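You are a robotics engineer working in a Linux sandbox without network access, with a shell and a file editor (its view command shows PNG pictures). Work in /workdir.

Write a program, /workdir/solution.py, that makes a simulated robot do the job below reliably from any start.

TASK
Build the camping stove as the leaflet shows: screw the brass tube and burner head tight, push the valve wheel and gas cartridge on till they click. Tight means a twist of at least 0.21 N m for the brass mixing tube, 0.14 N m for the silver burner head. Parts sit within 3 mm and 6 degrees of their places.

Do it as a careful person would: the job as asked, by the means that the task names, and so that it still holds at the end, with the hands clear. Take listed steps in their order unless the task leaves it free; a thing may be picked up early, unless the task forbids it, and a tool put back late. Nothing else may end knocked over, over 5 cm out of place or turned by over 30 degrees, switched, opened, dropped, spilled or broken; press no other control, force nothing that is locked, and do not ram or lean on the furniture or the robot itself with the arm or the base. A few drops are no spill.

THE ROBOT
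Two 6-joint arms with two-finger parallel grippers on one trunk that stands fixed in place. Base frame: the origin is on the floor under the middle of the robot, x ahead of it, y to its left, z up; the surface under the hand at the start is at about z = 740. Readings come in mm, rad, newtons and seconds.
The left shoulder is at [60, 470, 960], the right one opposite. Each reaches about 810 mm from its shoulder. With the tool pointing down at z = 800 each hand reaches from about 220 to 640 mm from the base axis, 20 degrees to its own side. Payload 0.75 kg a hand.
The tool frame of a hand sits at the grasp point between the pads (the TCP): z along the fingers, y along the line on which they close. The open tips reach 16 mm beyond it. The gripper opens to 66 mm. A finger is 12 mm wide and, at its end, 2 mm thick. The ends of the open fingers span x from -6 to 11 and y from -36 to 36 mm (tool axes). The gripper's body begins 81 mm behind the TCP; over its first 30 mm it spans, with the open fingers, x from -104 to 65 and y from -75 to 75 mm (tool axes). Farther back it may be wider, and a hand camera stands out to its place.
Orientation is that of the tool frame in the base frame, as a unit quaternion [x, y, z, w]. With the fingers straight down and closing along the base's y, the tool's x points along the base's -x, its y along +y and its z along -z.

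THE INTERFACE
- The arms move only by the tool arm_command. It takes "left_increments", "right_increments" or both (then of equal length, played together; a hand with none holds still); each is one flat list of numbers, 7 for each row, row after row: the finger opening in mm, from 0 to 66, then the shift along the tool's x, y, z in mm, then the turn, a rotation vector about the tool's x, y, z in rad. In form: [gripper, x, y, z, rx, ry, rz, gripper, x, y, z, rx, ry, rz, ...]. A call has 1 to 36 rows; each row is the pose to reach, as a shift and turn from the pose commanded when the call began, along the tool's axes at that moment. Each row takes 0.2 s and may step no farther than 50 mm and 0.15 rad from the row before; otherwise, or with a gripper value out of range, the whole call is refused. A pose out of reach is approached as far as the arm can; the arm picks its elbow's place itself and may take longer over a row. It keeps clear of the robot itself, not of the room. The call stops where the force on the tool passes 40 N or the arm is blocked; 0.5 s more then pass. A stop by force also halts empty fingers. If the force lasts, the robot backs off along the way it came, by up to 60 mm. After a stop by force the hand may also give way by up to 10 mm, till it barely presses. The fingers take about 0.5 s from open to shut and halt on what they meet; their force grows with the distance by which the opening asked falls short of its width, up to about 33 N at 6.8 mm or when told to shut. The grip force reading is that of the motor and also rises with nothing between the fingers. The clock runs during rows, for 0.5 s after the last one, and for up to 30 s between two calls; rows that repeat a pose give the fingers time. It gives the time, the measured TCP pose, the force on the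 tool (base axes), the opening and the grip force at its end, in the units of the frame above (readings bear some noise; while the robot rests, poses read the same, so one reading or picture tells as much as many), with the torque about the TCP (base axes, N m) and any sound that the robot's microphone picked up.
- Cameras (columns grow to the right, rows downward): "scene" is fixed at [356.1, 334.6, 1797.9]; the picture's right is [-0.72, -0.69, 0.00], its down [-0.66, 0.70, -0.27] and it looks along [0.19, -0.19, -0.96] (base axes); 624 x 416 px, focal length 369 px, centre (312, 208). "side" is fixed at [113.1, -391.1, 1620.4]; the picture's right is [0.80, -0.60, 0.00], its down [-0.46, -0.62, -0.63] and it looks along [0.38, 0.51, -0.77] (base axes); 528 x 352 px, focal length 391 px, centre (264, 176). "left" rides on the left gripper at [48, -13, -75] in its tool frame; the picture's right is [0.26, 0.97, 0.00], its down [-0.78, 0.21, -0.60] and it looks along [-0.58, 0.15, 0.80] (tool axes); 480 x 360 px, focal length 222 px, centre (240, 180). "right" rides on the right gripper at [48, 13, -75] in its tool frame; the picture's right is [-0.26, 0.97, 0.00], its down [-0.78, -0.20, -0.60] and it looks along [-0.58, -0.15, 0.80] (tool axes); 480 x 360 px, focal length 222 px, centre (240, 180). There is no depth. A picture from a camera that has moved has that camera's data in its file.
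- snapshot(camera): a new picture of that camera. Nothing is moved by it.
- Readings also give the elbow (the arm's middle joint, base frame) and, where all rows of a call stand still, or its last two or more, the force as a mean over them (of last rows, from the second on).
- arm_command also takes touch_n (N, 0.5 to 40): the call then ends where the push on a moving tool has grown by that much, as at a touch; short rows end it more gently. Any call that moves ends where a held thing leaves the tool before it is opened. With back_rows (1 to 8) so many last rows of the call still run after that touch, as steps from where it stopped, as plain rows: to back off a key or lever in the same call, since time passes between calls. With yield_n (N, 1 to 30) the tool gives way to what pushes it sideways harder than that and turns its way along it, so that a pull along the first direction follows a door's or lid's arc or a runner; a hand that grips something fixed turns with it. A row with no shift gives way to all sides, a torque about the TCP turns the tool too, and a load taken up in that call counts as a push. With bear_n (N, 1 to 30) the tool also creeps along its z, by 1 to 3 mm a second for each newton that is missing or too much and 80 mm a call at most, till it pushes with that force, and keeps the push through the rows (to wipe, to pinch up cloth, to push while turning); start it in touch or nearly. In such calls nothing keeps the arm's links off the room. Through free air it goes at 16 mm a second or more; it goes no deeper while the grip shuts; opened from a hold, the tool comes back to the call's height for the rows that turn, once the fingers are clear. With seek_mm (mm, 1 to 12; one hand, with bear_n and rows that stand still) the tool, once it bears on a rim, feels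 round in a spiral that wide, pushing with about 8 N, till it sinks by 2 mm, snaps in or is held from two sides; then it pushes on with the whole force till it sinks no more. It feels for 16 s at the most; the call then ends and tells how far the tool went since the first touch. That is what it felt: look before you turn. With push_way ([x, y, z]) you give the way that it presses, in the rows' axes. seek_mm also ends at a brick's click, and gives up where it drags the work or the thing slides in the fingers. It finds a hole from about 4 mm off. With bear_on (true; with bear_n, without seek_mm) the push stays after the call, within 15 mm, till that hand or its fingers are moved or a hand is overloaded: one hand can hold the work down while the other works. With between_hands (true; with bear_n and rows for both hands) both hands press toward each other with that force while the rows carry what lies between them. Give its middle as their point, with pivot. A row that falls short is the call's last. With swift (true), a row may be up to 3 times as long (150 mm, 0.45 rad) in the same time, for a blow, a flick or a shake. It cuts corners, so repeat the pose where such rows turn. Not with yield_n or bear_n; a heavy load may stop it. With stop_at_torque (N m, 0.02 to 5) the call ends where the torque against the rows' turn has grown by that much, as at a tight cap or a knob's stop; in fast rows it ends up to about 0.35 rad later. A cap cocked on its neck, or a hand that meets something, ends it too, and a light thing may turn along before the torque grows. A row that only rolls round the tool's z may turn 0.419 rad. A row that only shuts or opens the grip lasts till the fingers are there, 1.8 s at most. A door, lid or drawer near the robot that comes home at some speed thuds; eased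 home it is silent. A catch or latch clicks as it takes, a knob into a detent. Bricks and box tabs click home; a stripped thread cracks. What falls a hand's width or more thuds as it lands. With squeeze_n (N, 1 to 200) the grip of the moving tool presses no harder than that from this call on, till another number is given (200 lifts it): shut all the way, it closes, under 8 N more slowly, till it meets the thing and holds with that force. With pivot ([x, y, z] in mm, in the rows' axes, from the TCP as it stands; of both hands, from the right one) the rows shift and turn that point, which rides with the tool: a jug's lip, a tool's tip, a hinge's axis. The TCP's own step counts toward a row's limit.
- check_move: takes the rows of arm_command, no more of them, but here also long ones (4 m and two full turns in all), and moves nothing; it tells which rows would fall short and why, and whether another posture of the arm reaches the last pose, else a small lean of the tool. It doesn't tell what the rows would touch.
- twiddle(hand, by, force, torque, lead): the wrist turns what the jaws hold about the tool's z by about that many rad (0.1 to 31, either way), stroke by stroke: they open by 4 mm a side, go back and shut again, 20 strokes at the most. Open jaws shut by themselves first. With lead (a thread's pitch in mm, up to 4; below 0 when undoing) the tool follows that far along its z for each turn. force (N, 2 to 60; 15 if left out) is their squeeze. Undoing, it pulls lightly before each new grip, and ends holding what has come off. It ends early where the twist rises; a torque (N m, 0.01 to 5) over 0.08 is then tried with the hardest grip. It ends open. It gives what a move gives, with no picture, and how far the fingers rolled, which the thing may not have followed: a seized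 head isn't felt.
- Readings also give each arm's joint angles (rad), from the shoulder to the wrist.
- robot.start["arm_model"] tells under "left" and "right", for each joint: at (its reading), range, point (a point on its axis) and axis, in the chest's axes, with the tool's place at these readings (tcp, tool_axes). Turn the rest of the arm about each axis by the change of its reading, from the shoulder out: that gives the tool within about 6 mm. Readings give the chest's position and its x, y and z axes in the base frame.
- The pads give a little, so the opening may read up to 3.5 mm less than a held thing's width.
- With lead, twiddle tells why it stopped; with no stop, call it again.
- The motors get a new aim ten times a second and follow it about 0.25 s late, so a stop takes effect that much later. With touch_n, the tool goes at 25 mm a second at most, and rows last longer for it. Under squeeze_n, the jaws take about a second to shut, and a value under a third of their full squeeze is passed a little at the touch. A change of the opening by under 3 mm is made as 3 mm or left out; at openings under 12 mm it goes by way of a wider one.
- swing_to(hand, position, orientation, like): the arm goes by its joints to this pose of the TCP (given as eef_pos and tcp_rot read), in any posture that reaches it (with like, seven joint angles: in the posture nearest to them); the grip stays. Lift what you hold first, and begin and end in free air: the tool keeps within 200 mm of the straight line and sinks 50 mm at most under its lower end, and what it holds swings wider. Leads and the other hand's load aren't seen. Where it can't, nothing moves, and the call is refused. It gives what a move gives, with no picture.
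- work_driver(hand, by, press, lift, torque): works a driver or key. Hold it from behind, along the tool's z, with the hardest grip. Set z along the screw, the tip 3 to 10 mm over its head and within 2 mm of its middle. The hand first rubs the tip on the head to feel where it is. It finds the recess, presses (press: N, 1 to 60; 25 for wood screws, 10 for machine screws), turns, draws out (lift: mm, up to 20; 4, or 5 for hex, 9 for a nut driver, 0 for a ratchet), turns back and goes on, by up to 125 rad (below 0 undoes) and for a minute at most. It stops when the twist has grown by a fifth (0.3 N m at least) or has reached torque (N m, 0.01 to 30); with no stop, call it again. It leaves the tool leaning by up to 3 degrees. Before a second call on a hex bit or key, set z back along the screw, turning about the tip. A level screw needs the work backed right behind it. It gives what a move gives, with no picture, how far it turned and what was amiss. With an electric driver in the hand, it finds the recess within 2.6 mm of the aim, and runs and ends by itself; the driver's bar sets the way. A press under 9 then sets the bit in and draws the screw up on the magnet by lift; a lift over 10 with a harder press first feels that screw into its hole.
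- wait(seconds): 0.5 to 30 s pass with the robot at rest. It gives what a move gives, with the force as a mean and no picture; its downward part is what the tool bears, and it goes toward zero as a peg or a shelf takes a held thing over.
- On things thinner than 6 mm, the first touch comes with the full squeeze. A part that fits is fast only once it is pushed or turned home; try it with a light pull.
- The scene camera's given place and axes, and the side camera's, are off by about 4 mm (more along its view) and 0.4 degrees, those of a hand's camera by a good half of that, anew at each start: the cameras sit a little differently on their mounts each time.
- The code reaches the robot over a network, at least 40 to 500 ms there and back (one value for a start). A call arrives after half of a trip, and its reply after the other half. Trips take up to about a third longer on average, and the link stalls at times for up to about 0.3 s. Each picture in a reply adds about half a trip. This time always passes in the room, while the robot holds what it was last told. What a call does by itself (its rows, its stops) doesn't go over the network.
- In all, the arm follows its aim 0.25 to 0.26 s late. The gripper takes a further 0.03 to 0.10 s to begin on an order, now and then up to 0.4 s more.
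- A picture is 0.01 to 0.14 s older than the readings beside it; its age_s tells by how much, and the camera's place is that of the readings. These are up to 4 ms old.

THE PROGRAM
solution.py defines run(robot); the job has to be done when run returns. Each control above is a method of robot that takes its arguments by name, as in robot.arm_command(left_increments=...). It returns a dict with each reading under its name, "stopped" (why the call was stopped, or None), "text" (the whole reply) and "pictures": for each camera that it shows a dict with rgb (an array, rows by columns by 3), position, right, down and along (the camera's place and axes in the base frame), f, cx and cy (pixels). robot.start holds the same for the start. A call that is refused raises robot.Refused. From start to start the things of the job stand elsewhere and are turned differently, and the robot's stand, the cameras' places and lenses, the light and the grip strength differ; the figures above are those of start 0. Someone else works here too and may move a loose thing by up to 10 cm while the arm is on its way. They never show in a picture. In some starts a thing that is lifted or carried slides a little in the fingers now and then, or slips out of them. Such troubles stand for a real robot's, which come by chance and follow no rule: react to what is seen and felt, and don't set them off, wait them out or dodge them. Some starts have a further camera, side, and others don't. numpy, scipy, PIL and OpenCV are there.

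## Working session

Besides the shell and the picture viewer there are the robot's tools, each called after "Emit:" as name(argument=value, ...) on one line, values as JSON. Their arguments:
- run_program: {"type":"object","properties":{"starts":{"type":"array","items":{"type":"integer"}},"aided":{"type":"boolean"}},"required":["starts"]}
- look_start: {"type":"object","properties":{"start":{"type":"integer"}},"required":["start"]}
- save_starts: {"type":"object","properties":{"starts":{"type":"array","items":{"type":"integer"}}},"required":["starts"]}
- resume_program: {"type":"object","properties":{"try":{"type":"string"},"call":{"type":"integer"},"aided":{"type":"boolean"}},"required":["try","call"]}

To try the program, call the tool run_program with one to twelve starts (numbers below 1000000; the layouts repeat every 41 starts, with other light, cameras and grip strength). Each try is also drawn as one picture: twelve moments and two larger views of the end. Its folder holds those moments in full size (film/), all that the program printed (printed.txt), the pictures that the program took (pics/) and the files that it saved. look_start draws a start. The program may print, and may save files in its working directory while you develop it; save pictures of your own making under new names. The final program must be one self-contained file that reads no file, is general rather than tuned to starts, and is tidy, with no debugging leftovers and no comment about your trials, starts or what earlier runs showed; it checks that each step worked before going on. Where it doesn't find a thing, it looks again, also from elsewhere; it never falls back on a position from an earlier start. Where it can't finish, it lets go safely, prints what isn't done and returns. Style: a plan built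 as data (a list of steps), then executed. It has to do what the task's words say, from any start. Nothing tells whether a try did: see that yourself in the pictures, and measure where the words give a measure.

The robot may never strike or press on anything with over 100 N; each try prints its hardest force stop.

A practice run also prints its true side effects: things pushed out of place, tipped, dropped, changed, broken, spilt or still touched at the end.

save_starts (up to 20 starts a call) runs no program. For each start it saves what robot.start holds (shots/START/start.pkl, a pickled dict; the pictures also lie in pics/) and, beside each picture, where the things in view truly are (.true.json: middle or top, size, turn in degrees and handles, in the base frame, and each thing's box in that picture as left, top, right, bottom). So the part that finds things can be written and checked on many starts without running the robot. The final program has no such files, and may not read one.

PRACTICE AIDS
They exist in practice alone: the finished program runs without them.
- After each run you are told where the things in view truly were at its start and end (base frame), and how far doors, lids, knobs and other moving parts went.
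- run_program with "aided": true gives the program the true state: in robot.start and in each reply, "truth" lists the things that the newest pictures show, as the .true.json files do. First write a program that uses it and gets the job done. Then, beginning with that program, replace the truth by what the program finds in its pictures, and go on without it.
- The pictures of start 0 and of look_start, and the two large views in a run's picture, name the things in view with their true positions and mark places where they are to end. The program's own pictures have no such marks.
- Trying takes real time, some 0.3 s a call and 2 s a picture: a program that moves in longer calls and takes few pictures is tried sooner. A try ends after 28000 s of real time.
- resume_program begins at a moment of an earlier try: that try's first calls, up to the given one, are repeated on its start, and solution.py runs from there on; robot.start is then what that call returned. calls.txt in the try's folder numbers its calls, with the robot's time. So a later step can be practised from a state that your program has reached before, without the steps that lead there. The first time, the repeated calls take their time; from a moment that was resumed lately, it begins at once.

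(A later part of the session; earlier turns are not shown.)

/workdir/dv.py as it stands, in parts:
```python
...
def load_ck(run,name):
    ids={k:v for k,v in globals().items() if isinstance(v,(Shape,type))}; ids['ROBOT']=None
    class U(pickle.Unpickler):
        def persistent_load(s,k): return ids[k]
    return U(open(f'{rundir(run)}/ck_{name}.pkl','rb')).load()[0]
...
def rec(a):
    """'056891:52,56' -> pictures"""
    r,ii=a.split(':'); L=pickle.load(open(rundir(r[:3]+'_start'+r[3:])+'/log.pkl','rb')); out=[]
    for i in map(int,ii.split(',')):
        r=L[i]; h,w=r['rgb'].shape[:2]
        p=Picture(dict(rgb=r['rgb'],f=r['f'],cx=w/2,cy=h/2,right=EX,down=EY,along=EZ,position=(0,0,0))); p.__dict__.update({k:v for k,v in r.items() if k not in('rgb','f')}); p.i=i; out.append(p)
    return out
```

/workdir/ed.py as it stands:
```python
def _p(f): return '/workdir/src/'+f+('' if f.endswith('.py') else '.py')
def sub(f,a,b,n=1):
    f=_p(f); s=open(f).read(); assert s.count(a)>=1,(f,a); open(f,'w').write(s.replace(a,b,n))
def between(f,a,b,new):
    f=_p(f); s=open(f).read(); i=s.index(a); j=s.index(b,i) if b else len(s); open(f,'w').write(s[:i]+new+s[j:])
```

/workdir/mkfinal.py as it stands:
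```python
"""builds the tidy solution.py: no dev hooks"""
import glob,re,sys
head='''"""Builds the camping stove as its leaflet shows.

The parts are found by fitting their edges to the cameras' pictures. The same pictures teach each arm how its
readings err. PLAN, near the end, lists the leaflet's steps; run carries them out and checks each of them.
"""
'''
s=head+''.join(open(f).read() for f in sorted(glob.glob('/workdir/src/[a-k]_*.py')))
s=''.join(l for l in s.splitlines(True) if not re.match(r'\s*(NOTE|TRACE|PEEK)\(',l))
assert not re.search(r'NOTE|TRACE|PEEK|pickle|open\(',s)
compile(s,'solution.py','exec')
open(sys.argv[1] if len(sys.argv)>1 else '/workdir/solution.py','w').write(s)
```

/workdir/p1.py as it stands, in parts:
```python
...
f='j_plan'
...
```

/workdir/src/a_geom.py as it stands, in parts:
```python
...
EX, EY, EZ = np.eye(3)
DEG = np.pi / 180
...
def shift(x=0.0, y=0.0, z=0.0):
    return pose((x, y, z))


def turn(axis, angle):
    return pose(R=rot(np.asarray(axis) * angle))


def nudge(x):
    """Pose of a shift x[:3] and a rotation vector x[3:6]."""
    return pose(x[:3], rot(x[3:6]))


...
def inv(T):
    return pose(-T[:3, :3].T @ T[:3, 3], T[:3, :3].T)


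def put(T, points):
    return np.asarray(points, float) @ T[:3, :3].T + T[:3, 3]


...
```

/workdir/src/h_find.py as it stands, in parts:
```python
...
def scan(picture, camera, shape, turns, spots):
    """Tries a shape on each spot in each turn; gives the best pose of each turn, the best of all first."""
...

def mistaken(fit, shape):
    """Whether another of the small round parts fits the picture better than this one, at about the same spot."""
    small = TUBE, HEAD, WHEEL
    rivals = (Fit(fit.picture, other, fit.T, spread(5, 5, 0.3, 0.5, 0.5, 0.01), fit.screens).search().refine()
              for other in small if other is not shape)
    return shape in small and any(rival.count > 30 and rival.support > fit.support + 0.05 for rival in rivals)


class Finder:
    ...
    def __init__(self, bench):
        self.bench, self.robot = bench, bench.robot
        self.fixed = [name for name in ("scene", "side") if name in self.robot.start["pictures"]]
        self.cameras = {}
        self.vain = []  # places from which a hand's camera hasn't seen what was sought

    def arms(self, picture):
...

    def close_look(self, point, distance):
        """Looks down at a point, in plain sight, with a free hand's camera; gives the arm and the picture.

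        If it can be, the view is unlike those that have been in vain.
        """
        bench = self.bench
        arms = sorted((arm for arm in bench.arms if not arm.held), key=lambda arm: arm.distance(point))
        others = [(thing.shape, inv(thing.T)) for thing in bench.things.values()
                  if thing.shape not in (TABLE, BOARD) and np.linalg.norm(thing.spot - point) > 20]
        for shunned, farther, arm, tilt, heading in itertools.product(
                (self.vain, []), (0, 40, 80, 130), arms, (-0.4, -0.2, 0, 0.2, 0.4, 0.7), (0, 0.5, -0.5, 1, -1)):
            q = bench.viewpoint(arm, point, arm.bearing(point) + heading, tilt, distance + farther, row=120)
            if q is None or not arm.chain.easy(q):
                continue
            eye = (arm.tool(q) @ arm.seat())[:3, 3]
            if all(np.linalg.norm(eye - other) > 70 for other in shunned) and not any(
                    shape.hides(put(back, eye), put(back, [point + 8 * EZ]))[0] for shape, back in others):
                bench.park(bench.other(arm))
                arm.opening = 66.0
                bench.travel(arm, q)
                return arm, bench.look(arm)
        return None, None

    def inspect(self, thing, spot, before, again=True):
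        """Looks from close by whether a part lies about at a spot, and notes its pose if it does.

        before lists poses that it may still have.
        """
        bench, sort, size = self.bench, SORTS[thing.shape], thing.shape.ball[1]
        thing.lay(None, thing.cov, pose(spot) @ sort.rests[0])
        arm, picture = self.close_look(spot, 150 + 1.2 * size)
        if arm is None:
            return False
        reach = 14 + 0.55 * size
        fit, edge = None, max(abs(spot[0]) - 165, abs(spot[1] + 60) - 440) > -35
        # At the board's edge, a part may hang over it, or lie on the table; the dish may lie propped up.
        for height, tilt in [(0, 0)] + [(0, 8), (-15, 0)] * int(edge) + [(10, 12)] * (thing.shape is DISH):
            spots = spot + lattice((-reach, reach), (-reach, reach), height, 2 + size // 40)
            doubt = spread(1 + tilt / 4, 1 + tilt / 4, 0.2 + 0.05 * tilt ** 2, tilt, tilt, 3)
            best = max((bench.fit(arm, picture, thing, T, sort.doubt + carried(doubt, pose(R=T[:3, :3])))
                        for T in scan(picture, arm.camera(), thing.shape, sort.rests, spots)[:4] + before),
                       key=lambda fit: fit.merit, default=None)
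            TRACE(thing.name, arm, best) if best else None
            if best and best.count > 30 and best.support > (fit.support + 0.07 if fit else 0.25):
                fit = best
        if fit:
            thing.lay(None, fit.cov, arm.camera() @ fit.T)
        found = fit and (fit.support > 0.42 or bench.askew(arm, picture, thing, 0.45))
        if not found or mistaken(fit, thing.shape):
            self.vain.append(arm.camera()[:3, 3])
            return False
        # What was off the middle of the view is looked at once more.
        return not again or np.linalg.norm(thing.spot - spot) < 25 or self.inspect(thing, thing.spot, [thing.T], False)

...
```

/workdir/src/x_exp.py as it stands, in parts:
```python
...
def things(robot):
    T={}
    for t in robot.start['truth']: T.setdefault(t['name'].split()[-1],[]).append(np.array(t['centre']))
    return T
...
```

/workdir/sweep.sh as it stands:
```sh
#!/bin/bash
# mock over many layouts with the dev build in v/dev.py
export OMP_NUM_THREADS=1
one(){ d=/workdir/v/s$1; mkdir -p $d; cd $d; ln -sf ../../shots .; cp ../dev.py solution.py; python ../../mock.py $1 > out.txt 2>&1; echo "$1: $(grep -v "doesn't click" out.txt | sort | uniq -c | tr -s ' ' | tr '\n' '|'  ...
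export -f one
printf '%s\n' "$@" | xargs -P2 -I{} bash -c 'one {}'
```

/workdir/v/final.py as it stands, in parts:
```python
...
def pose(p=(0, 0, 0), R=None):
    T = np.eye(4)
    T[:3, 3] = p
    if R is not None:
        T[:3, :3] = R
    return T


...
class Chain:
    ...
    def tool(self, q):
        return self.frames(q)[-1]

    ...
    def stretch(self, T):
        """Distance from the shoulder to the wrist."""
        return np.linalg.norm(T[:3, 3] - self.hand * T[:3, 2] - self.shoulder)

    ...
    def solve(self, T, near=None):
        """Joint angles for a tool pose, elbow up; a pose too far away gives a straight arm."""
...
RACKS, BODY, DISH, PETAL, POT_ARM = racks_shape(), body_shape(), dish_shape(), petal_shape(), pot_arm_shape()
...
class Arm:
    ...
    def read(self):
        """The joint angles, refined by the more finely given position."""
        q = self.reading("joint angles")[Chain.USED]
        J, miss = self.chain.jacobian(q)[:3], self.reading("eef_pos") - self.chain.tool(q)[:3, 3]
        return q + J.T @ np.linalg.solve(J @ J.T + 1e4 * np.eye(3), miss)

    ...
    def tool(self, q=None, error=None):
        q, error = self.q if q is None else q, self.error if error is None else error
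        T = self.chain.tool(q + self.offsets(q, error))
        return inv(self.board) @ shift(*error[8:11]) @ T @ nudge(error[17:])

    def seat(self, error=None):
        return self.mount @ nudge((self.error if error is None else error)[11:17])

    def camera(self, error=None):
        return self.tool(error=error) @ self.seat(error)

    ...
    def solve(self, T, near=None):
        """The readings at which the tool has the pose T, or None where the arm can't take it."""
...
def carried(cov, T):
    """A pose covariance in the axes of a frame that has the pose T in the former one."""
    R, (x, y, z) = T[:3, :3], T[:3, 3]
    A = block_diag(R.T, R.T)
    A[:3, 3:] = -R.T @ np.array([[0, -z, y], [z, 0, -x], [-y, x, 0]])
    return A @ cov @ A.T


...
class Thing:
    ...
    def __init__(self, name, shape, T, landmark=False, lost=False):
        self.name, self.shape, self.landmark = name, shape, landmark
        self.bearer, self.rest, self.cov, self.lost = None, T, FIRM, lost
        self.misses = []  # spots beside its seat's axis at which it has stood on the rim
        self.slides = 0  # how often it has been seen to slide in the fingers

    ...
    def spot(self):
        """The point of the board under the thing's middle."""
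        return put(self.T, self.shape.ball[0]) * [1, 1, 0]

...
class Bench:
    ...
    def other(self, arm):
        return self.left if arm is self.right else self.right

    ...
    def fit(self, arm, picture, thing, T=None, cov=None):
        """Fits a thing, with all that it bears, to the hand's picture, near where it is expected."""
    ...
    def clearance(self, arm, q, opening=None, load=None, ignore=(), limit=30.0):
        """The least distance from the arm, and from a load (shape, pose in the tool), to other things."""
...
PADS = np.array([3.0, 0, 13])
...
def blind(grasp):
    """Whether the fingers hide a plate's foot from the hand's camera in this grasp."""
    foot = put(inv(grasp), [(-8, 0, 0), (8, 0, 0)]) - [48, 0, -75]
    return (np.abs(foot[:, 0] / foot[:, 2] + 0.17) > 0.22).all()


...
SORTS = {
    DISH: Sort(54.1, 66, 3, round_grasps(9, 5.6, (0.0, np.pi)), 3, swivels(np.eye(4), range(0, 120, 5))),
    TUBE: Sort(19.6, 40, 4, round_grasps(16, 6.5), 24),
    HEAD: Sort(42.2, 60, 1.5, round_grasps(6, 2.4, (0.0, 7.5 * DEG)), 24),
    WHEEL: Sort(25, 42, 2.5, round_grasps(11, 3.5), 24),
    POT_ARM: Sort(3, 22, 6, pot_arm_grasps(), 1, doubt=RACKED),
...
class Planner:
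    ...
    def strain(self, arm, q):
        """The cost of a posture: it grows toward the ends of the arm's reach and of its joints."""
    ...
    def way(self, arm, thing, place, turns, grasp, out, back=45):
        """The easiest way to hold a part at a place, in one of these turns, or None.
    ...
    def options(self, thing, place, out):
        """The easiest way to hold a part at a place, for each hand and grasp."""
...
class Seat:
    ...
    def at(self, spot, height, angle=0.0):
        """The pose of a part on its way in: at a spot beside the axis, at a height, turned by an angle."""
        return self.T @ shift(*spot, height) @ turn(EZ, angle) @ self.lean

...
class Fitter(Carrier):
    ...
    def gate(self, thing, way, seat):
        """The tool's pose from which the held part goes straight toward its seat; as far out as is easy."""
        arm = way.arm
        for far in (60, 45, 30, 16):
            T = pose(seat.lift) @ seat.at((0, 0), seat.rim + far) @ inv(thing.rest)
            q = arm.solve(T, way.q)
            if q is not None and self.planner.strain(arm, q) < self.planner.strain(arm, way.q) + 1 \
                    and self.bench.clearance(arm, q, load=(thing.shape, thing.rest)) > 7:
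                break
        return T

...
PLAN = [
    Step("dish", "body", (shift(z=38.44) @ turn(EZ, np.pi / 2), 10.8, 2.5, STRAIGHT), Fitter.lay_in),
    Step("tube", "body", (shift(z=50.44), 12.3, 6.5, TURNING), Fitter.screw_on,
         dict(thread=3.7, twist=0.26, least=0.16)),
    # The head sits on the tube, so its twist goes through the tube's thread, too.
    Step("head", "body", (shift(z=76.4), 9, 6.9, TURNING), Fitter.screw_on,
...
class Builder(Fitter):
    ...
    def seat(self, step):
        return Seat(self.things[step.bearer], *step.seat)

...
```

View /workdir/v/a.png

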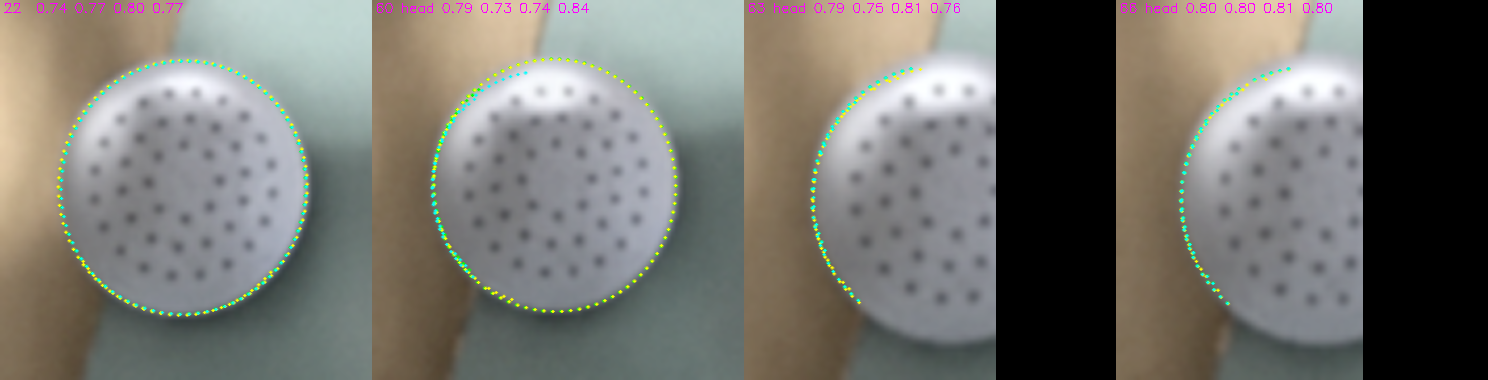

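```bash
cd /workdir && grep -n "def apart" -A16 src/a_geom.py; grep -n "def distance" -A16 src/a_geom.py; cat > t74.py <<'E'
exec(open('dv.py').read())
W=load_ck('058_start874','petal1+'); B=W.bench; t=B.things['petal 1']; step=[s for s in PLAN if s.part=='petal 1'][0]; seat=W.seat(step)
arm=t.holder; print('rest',inv(t.rest)[:3], 'err',arm.error[:11])
for lean in (0,2.5,-2.5):
  for S in SORTS[PETAL].turns:
    for far in (-10,0,8,12,16,30):
        T=seat.T@shift(z=seat.rim+far)@turn(EY,lean*DEG)@S@inv(t.rest)
        goal=shift(*-arm.error[8:11])@arm.board@T@inv(nudge(arm.error[17:]))
        if arm.chain.stretch(goal)<620: print(lean,far,round(arm.chain.stretch(goal)),arm.solve(T))
sets=W.planner.options(t,seat.T,seat.out)
for k,w in sorted(sets.items(),key=lambda kv:kv[1].cost)[:8]: print(k[0].side,k[1],round(w.cost,2),blind(w.grasp),round(w.arm.chain.stretch(w.arm.chain.tool(w.q))),put(w.grasp,PADS),round(np.arccos(-w.grasp[2,2])/DEG),w.q)
E
OMP_NUM_THREADS=1 python t74.py
```

```text
217:def apart(a, A, b, B, limit):
218-    """The distance between the shapes a and b in the poses A and B, up to limit."""
219-    if np.linalg.norm(put(A, a.ball[0]) - put(B, b.ball[0])) > a.ball[1] + b.ball[1] + limit:
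220-        return limit
221-    for one, other, T in ((a, b, inv(B) @ A), (b, a, inv(A) @ B)):
222-        points = put(T, one.skin)
223-        points = points[((points - other.ball[0]) ** 2).sum(1) < (other.ball[1] + max(limit, 0)) ** 2]
224-        if len(points):
225-            limit = other.distance(points, limit)
226-    return limit
202:    def distance(self, points, limit):
203-        """How far the nearest of the points is from the blocks, up to limit; negative inside."""
204-        for planes, middle, radius in self.blocks:
205-            near = points[((points - middle) ** 2).sum(1) < (radius + max(limit, 0)) ** 2]
206-            if len(near):
207-                limit = min(limit, (near @ planes[:, :3].T + planes[:, 3]).max(1).min())
208-        return limit
209-
210-    @cached_property
211-    def ball(self):
212-        """Middle and radius of a sphere round the blocks."""
213-        middle = (self.skin.min(0) + self.skin.max(0)) / 2
214-        return middle, np.linalg.norm(self.skin - middle, axis=1).max()
215-
216-
217-def apart(a, A, b, B, limit):
218-    """The distance between the shapes a and b in the poses A and B, up to limit."""
rest [[-0.5  -0.    0.87 -7.14]
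 [-0.    1.   -0.   -0.01]
 [-0.87 -0.   -0.5  45.8 ]] err [ 0.02 -0.    0.   -0.08 -0.03 -0.02  0.    0.   -3.95 -3.63 -0.56]
0 -10 588 [ 0.88  1.17  0.68 -0.99  1.56  1.56]
0 0 591 [ 0.88  1.17  0.64 -0.99  1.57  1.52]
0 8 593 [ 0.88  1.18  0.61 -0.99  1.59  1.5 ]
0 12 594 [ 0.88  1.18  0.59 -0.99  1.6   1.48]
0 16 595 None
0 30 599 None
2.5 -10 590 [ 0.87  1.18  0.65 -0.95  1.56  1.52]
2.5 0 593 [ 0.87  1.18  0.6  -0.94  1.58  1.49]
2.5 8 595 None
2.5 12 597 None
2.5 16 598 None
2.5 30 602 None
-2.5 -10 586 [ 0.89  1.17  0.71 -1.03  1.55  1.59]
-2.5 0 588 [ 0.89  1.17  0.68 -1.03  1.57  1.56]
-2.5 8 590 [ 0.89  1.17  0.65 -1.03  1.58  1.53]
-2.5 12 591 [ 0.89  1.17  0.63 -1.03  1.59  1.52]
-2.5 16 592 [ 0.89  1.18  0.62 -1.03  1.59  1.51]
-2.5 30 597 None
left 55 4.74 True 589 [-2.6  0.  46.5] 60 [ 0.88  1.17  0.67 -0.98  1.57 -1.6 ]
right 74 5.87 False 583 [ 2.82  0.   46.97] 70 [ 0.93  1.18  0.74 -1.58  0.2   2.02]
left 75 5.89 True 581 [-2.82  0.   46.97] 70 [ 0.91  1.17  0.77 -1.15  1.55 -1.48]
right 67 6.08 True 595 [12.7   0.   39.07] 50 [ 0.89  1.18  0.58 -0.04  0.47 -2.65]
left 18 6.11 False 588 [ 2.6  0.  36.5] 60 [ 0.88  1.17  0.68 -0.99  1.56  1.55]
left 74 6.43 False 582 [ 2.82  0.   46.97] 70 [ 0.9   1.17  0.76 -1.16  1.55  1.64]
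right 90 7.02 False 570 [-12.18   0.    39.97] 70 [ 0.94  1.13  0.88 -1.93  0.23  2.38]
left 78 7.08 False 588 [-12.4   0.   39.5] 60 [ 0.9   1.17  0.68 -0.98  1.58  1.56]
```

```bash
cd /workdir && python - <<'E'
from ed import *
sub('h_find','''def mistaken(fit, shape):''','''def overhang(points):
    """How far points are beyond the board's edge; negative over the board."""
    return (np.abs(points[..., :2] + [0, 60]) - [165, 440]).max(-1)


def sunk(shape, T):
    """Whether a part in this pose would reach into the board."""
    skin = put(T, shape.skin)
    return ((overhang(skin) < -4) & (skin[:, 2] < -7)).any()


def mistaken(fit, shape):''')
sub('h_find','''        fit, edge = None, max(abs(spot[0]) - 165, abs(spot[1] + 60) - 440) > -35
''','''        fit, edge = None, overhang(spot) > -35
''')
sub('h_find','''            best = max((bench.fit(arm, picture, thing, T, sort.doubt + carried(doubt, pose(R=T[:3, :3])))
                        for T in scan(picture, arm.camera(), thing.shape, sort.rests, spots)[:4] + before),
                       key=lambda fit: fit.merit, default=None)
''','''            fits = (bench.fit(arm, picture, thing, T, sort.doubt + carried(doubt, pose(R=T[:3, :3])))
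                    for T in scan(picture, arm.camera(), thing.shape, sort.rests, spots)[:4] + before)
            best = max((fit for fit in fits if not sunk(thing.shape, arm.camera() @ fit.T)),
                       key=lambda fit: fit.merit, default=None)
''')
sub('i_skill','''        for far in (60, 45, 30, 16):
            T = pose(seat.lift) @ seat.at((0, 0), seat.rim + far) @ inv(thing.rest)
            q = arm.solve(T, way.q)
            if q is not None and self.planner.strain(arm, q) < self.planner.strain(arm, way.q) + 1 \\
                    and self.bench.clearance(arm, q, load=(thing.shape, thing.rest)) > 7:
                break
''','''        for far, lean in ((60, 0), (45, 0), (30, 0), (16, 0), (20, 7), (20, -7), (8, 0)):
            T = pose(seat.lift) @ seat.at((0, 0), seat.rim + far) @ turn(EY, lean * DEG) @ inv(thing.rest)
            q = arm.solve(T, way.q)
            if q is not None and (far < 30 or self.planner.strain(arm, q) < self.planner.strain(arm, way.q) + 1
                                  and self.bench.clearance(arm, q, load=(thing.shape, thing.rest)) > 7):
                break
''')
E
cat > t75.py <<'E'
exec(open('dv.py').read())
def TRACE(tag,arm,fit): print('   ',tag,fit.count,round(fit.support,2),(arm.camera()@fit.T)[:3,3])
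def NOTE(*a): print('   ',*a)
for a in sys.argv[1:]:
  for p in rec(a):
    W=load_ck('058_start873','head'); B=W.bench; arm=B.left if p.side=='left' else B.right; o=B.other(arm)
    arm.tool=lambda *a,**k:p.tool; arm.camera=lambda *a,**k:p.cam; o.tool=lambda *a,**k:p.otool
    for n,T in p.things.items(): t=B.things[n]; t.bearer=None; t.rest=T
    name=[f[0] for f in p.fits if f[0] in('head','tube','wheel','dish','cartridge')][-1]; t=B.things[name]
    W.finder.close_look=lambda *a:(arm,p)
    print(a[:6],p.i,name,W.finder.inspect(t,t.spot,[],False),t.T[:3,3],t.T[:3,2])
E
OMP_NUM_THREADS=1 python t75.py 058873:22,60,63,66 057899:56,62
```

```text
    head 88 0.77 [-157.07 -218.71    0.15]
    head 114 0.8 [-156.74 -219.77    2.5 ]
058873 22 head True [-157.07 -218.71    0.15] [-0. -0.  1.]
    head 110 0.73 [-156.5  -219.2    -0.03]
    head 114 0.74 [-156.55 -219.58   -0.25]
058873 60 head True [-156.5  -219.2    -0.03] [0. 0. 1.]
    head 104 0.73 [-156.57 -218.94    0.01]
    head 114 0.74 [-156.71 -219.36    0.35]
058873 63 head True [-156.57 -218.94    0.01] [0. 0. 1.]
    head 109 0.72 [-156.45 -218.98    0.04]
    head 113 0.73 [-156.57 -219.4     0.71]
058873 66 head True [-156.45 -218.98    0.04] [0. 0. 1.]
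    head 108 0.74 [-132.88 -215.72    0.  ]
    head 115 0.75 [-132.56 -215.31    0.37]
057899 56 head True [-132.88 -215.72    0.  ] [ 0. -0.  1.]
    head 80 0.44 [ -97.63 -179.19   -0.02]
057899 62 head True [ -97.63 -179.19   -0.02] [-0.  0.  1.]
```

```bash
cd /workdir && python - <<'E'
from ed import *
sub('h_find','''        self.vain = []  # places from which a hand's camera hasn't seen what was sought
''','')
sub('h_find','''    def close_look(self, point, distance):''','''    def close_look(self, point, distance, used=()):''')
sub('h_find','''        If it can be, the view is unlike those that have been in vain.
''','''        If it can be, the camera keeps away from where it has been twice, by the list used.
''')
sub('h_find','''        for shunned, farther, arm, tilt, heading in itertools.product(
                (self.vain, []), (0''','''        for most, farther, arm, tilt, heading in itertools.product(
                (1, np.inf), (0''')
sub('h_find','''            if all(np.linalg.norm(eye - other) > 70 for other in shunned) and not any(''','''            if sum(np.linalg.norm(eye - other) < 70 for other in used) <= most and not any(''')
sub('h_find','''        arm, picture = self.close_look(spot, 150 + 1.2 * size)
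        if arm is None:
            return False
''','''        arm, picture = self.close_look(spot, 150 + 1.2 * size, thing.views)
        if arm is None:
            return False
        thing.views.append(arm.camera()[:3, 3])
''')
sub('h_find','''            self.vain.append(arm.camera()[:3, 3])
''','''            thing.views.append(thing.views[-1])
''')
sub('f_bench','''        self.slides = 0  #''','''        self.views = []  # places from which a hand's camera has looked for it; a look in vain counts twice
        self.slides = 0  #''')
E
sed -n '/def close_look/,/def guesses/p' src/h_find.py; cp -r src old/src20; ./mk.sh e14; cp solution.py v/dev.py; ./sweep.sh 1 13;  python mkfinal.py v/final.py && python lint.py v/final.py
```

```text
    def close_look(self, point, distance, used=()):
        """Looks down at a point, in plain sight, with a free hand's camera; gives the arm and the picture.

        If it can be, the camera keeps away from where it has been twice, by the list used.
        """
        bench = self.bench
        arms = sorted((arm for arm in bench.arms if not arm.held), key=lambda arm: arm.distance(point))
        others = [(thing.shape, inv(thing.T)) for thing in bench.things.values()
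                  if thing.shape not in (TABLE, BOARD) and np.linalg.norm(thing.spot - point) > 20]
        for most, farther, arm, tilt, heading in itertools.product(
                (1, np.inf), (0, 40, 80, 130), arms, (-0.4, -0.2, 0, 0.2, 0.4, 0.7), (0, 0.5, -0.5, 1, -1)):
            q = bench.viewpoint(arm, point, arm.bearing(point) + heading, tilt, distance + farther, row=120)
            if q is None or not arm.chain.easy(q):
                continue
            eye = (arm.tool(q) @ arm.seat())[:3, 3]
            if sum(np.linalg.norm(eye - other) < 70 for other in used) <= most and not any(
                    shape.hides(put(back, eye), put(back, [point + 8 * EZ]))[0] for shape, back in others):
                bench.park(bench.other(arm))
                arm.opening = 66.0
                bench.travel(arm, q)
                return arm, bench.look(arm)
        return None, None

    def inspect(self, thing, spot, before, again=True):
        """Looks from close by whether a part lies about at a spot, and notes its pose if it does.

        before lists poses that it may still have.
        """
        bench, sort, size = self.bench, SORTS[thing.shape], thing.shape.ball[1]
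        thing.lay(None, thing.cov, pose(spot) @ sort.rests[0])
        arm, picture = self.close_look(spot, 150 + 1.2 * size, thing.views)
        if arm is None:
            return False
        thing.views.append(arm.camera()[:3, 3])
        reach = 14 + 0.55 * size
        fit, edge = None, overhang(spot) > -35
        # At the board's edge, a part may hang over it, or lie on the table; the dish may lie propped up.
        for height, tilt in [(0, 0)] + [(0, 8), (-15, 0)] * int(edge) + [(10, 12)] * (thing.shape is DISH):
            spots = spot + lattice((-reach, reach), (-reach, reach), height, 2 + size // 40)
            doubt = spread(1 + tilt / 4, 1 + tilt / 4, 0.2 + 0.05 * tilt ** 2, tilt, tilt, 3)
            fits = (bench.fit(arm, picture, thing, T, sort.doubt + carried(doubt, pose(R=T[:3, :3])))
                    for T in scan(picture, arm.camera(), thing.shape, sort.rests, spots)[:4] + before)
            best = max((fit for fit in fits if not sunk(thing.shape, arm.camera() @ fit.T)),
                       key=lambda fit: fit.merit, default=None)
            TRACE(thing.name, arm, best) if best else None
            if best and best.count > 30 and best.support > (fit.support + 0.07 if fit else 0.25):
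                fit = best
        if fit:
            thing.lay(None, fit.cov, arm.camera() @ fit.T)
        found = fit and (fit.support > 0.42 or bench.askew(arm, picture, thing, 0.45))
        if not found or mistaken(fit, thing.shape):
            thing.views.append(thing.views[-1])
            return False
        # What was off the middle of the view is looked at once more.
        return not again or np.linalg.norm(thing.spot - spot) < 25 or self.inspect(thing, thing.spot, [thing.T], False)

    def guesses(self, thing):
13:  1 The stove is built.| 1 start 13 calls 493 pics 147 robot s 1607 cpu 80|
1:  1 The stove is built.| 1 start 1 calls 491 pics 149 robot s 1571 cpu 85|
```

```bash
cd /workdir && grep -H "slipped" runs/0[3-5]*/printed.txt | sed 's/printed.txt.*the \(.*\) slipped.*/ \1/' | awk '{print $2,$3}' | sort | uniq -c; ls runs | grep -c "^0[3-5]"; grep -l "isn't to be found" runs/0[3-5]*/printed.txt | while read f; do echo $f $(grep -h "isn't to be found" $f | sort | uniq -c | head -2) "|" $(tail -1 $f | cut -c1-40); done
```

```text
      4 cartridge 
      8 dish 
      2 head 
      2 tube 
179
runs/032_start42/printed.txt 1 Trying again: the tube isn't to be found. | Stopping: the right hand was stopped: st
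runs/035_start86/printed.txt 1 Stopping: the dish isn't to be found. 3 Trying again: the dish isn't to be found. | Not done: dish, tube, head, wheel, pot a
runs/036_start129/printed.txt 1 Trying again: the petal 5 isn't to be found. | Not done: petal 5, petal 6, cartridge.
runs/036_start134/printed.txt 1 Stopping: the dish isn't to be found. 3 Trying again: the dish isn't to be found. | Not done: dish, tube, head, wheel, pot a
runs/036_start153/printed.txt 1 Stopping: the head isn't to be found. 3 Trying again: the head isn't to be found. | Not done: head, wheel, pot arm 1, pot ar
runs/039_start513/printed.txt 1 Stopping: the tube isn't to be found. 6 Trying again: the tube isn't to be found. | Not done: tube, head, wheel, pot arm 1,
runs/051_start752/printed.txt 1 Stopping: the tube isn't to be found. 4 Trying again: the tube isn't to be found. | Not done: tube, head, wheel, pot arm 1,
runs/051_start756/printed.txt 1 Stopping: the tube isn't to be found. 3 Trying again: the tube isn't to be found. | Not done: tube, head, wheel, pot arm 1,
runs/056_start823/printed.txt 7 Trying again: the wheel isn't to be found. | The stove is built.
runs/057_start899/printed.txt 1 Stopping: the head isn't to be found. 4 Trying again: the head isn't to be found. | Not done: head, wheel, pot arm 1, pot ar
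```

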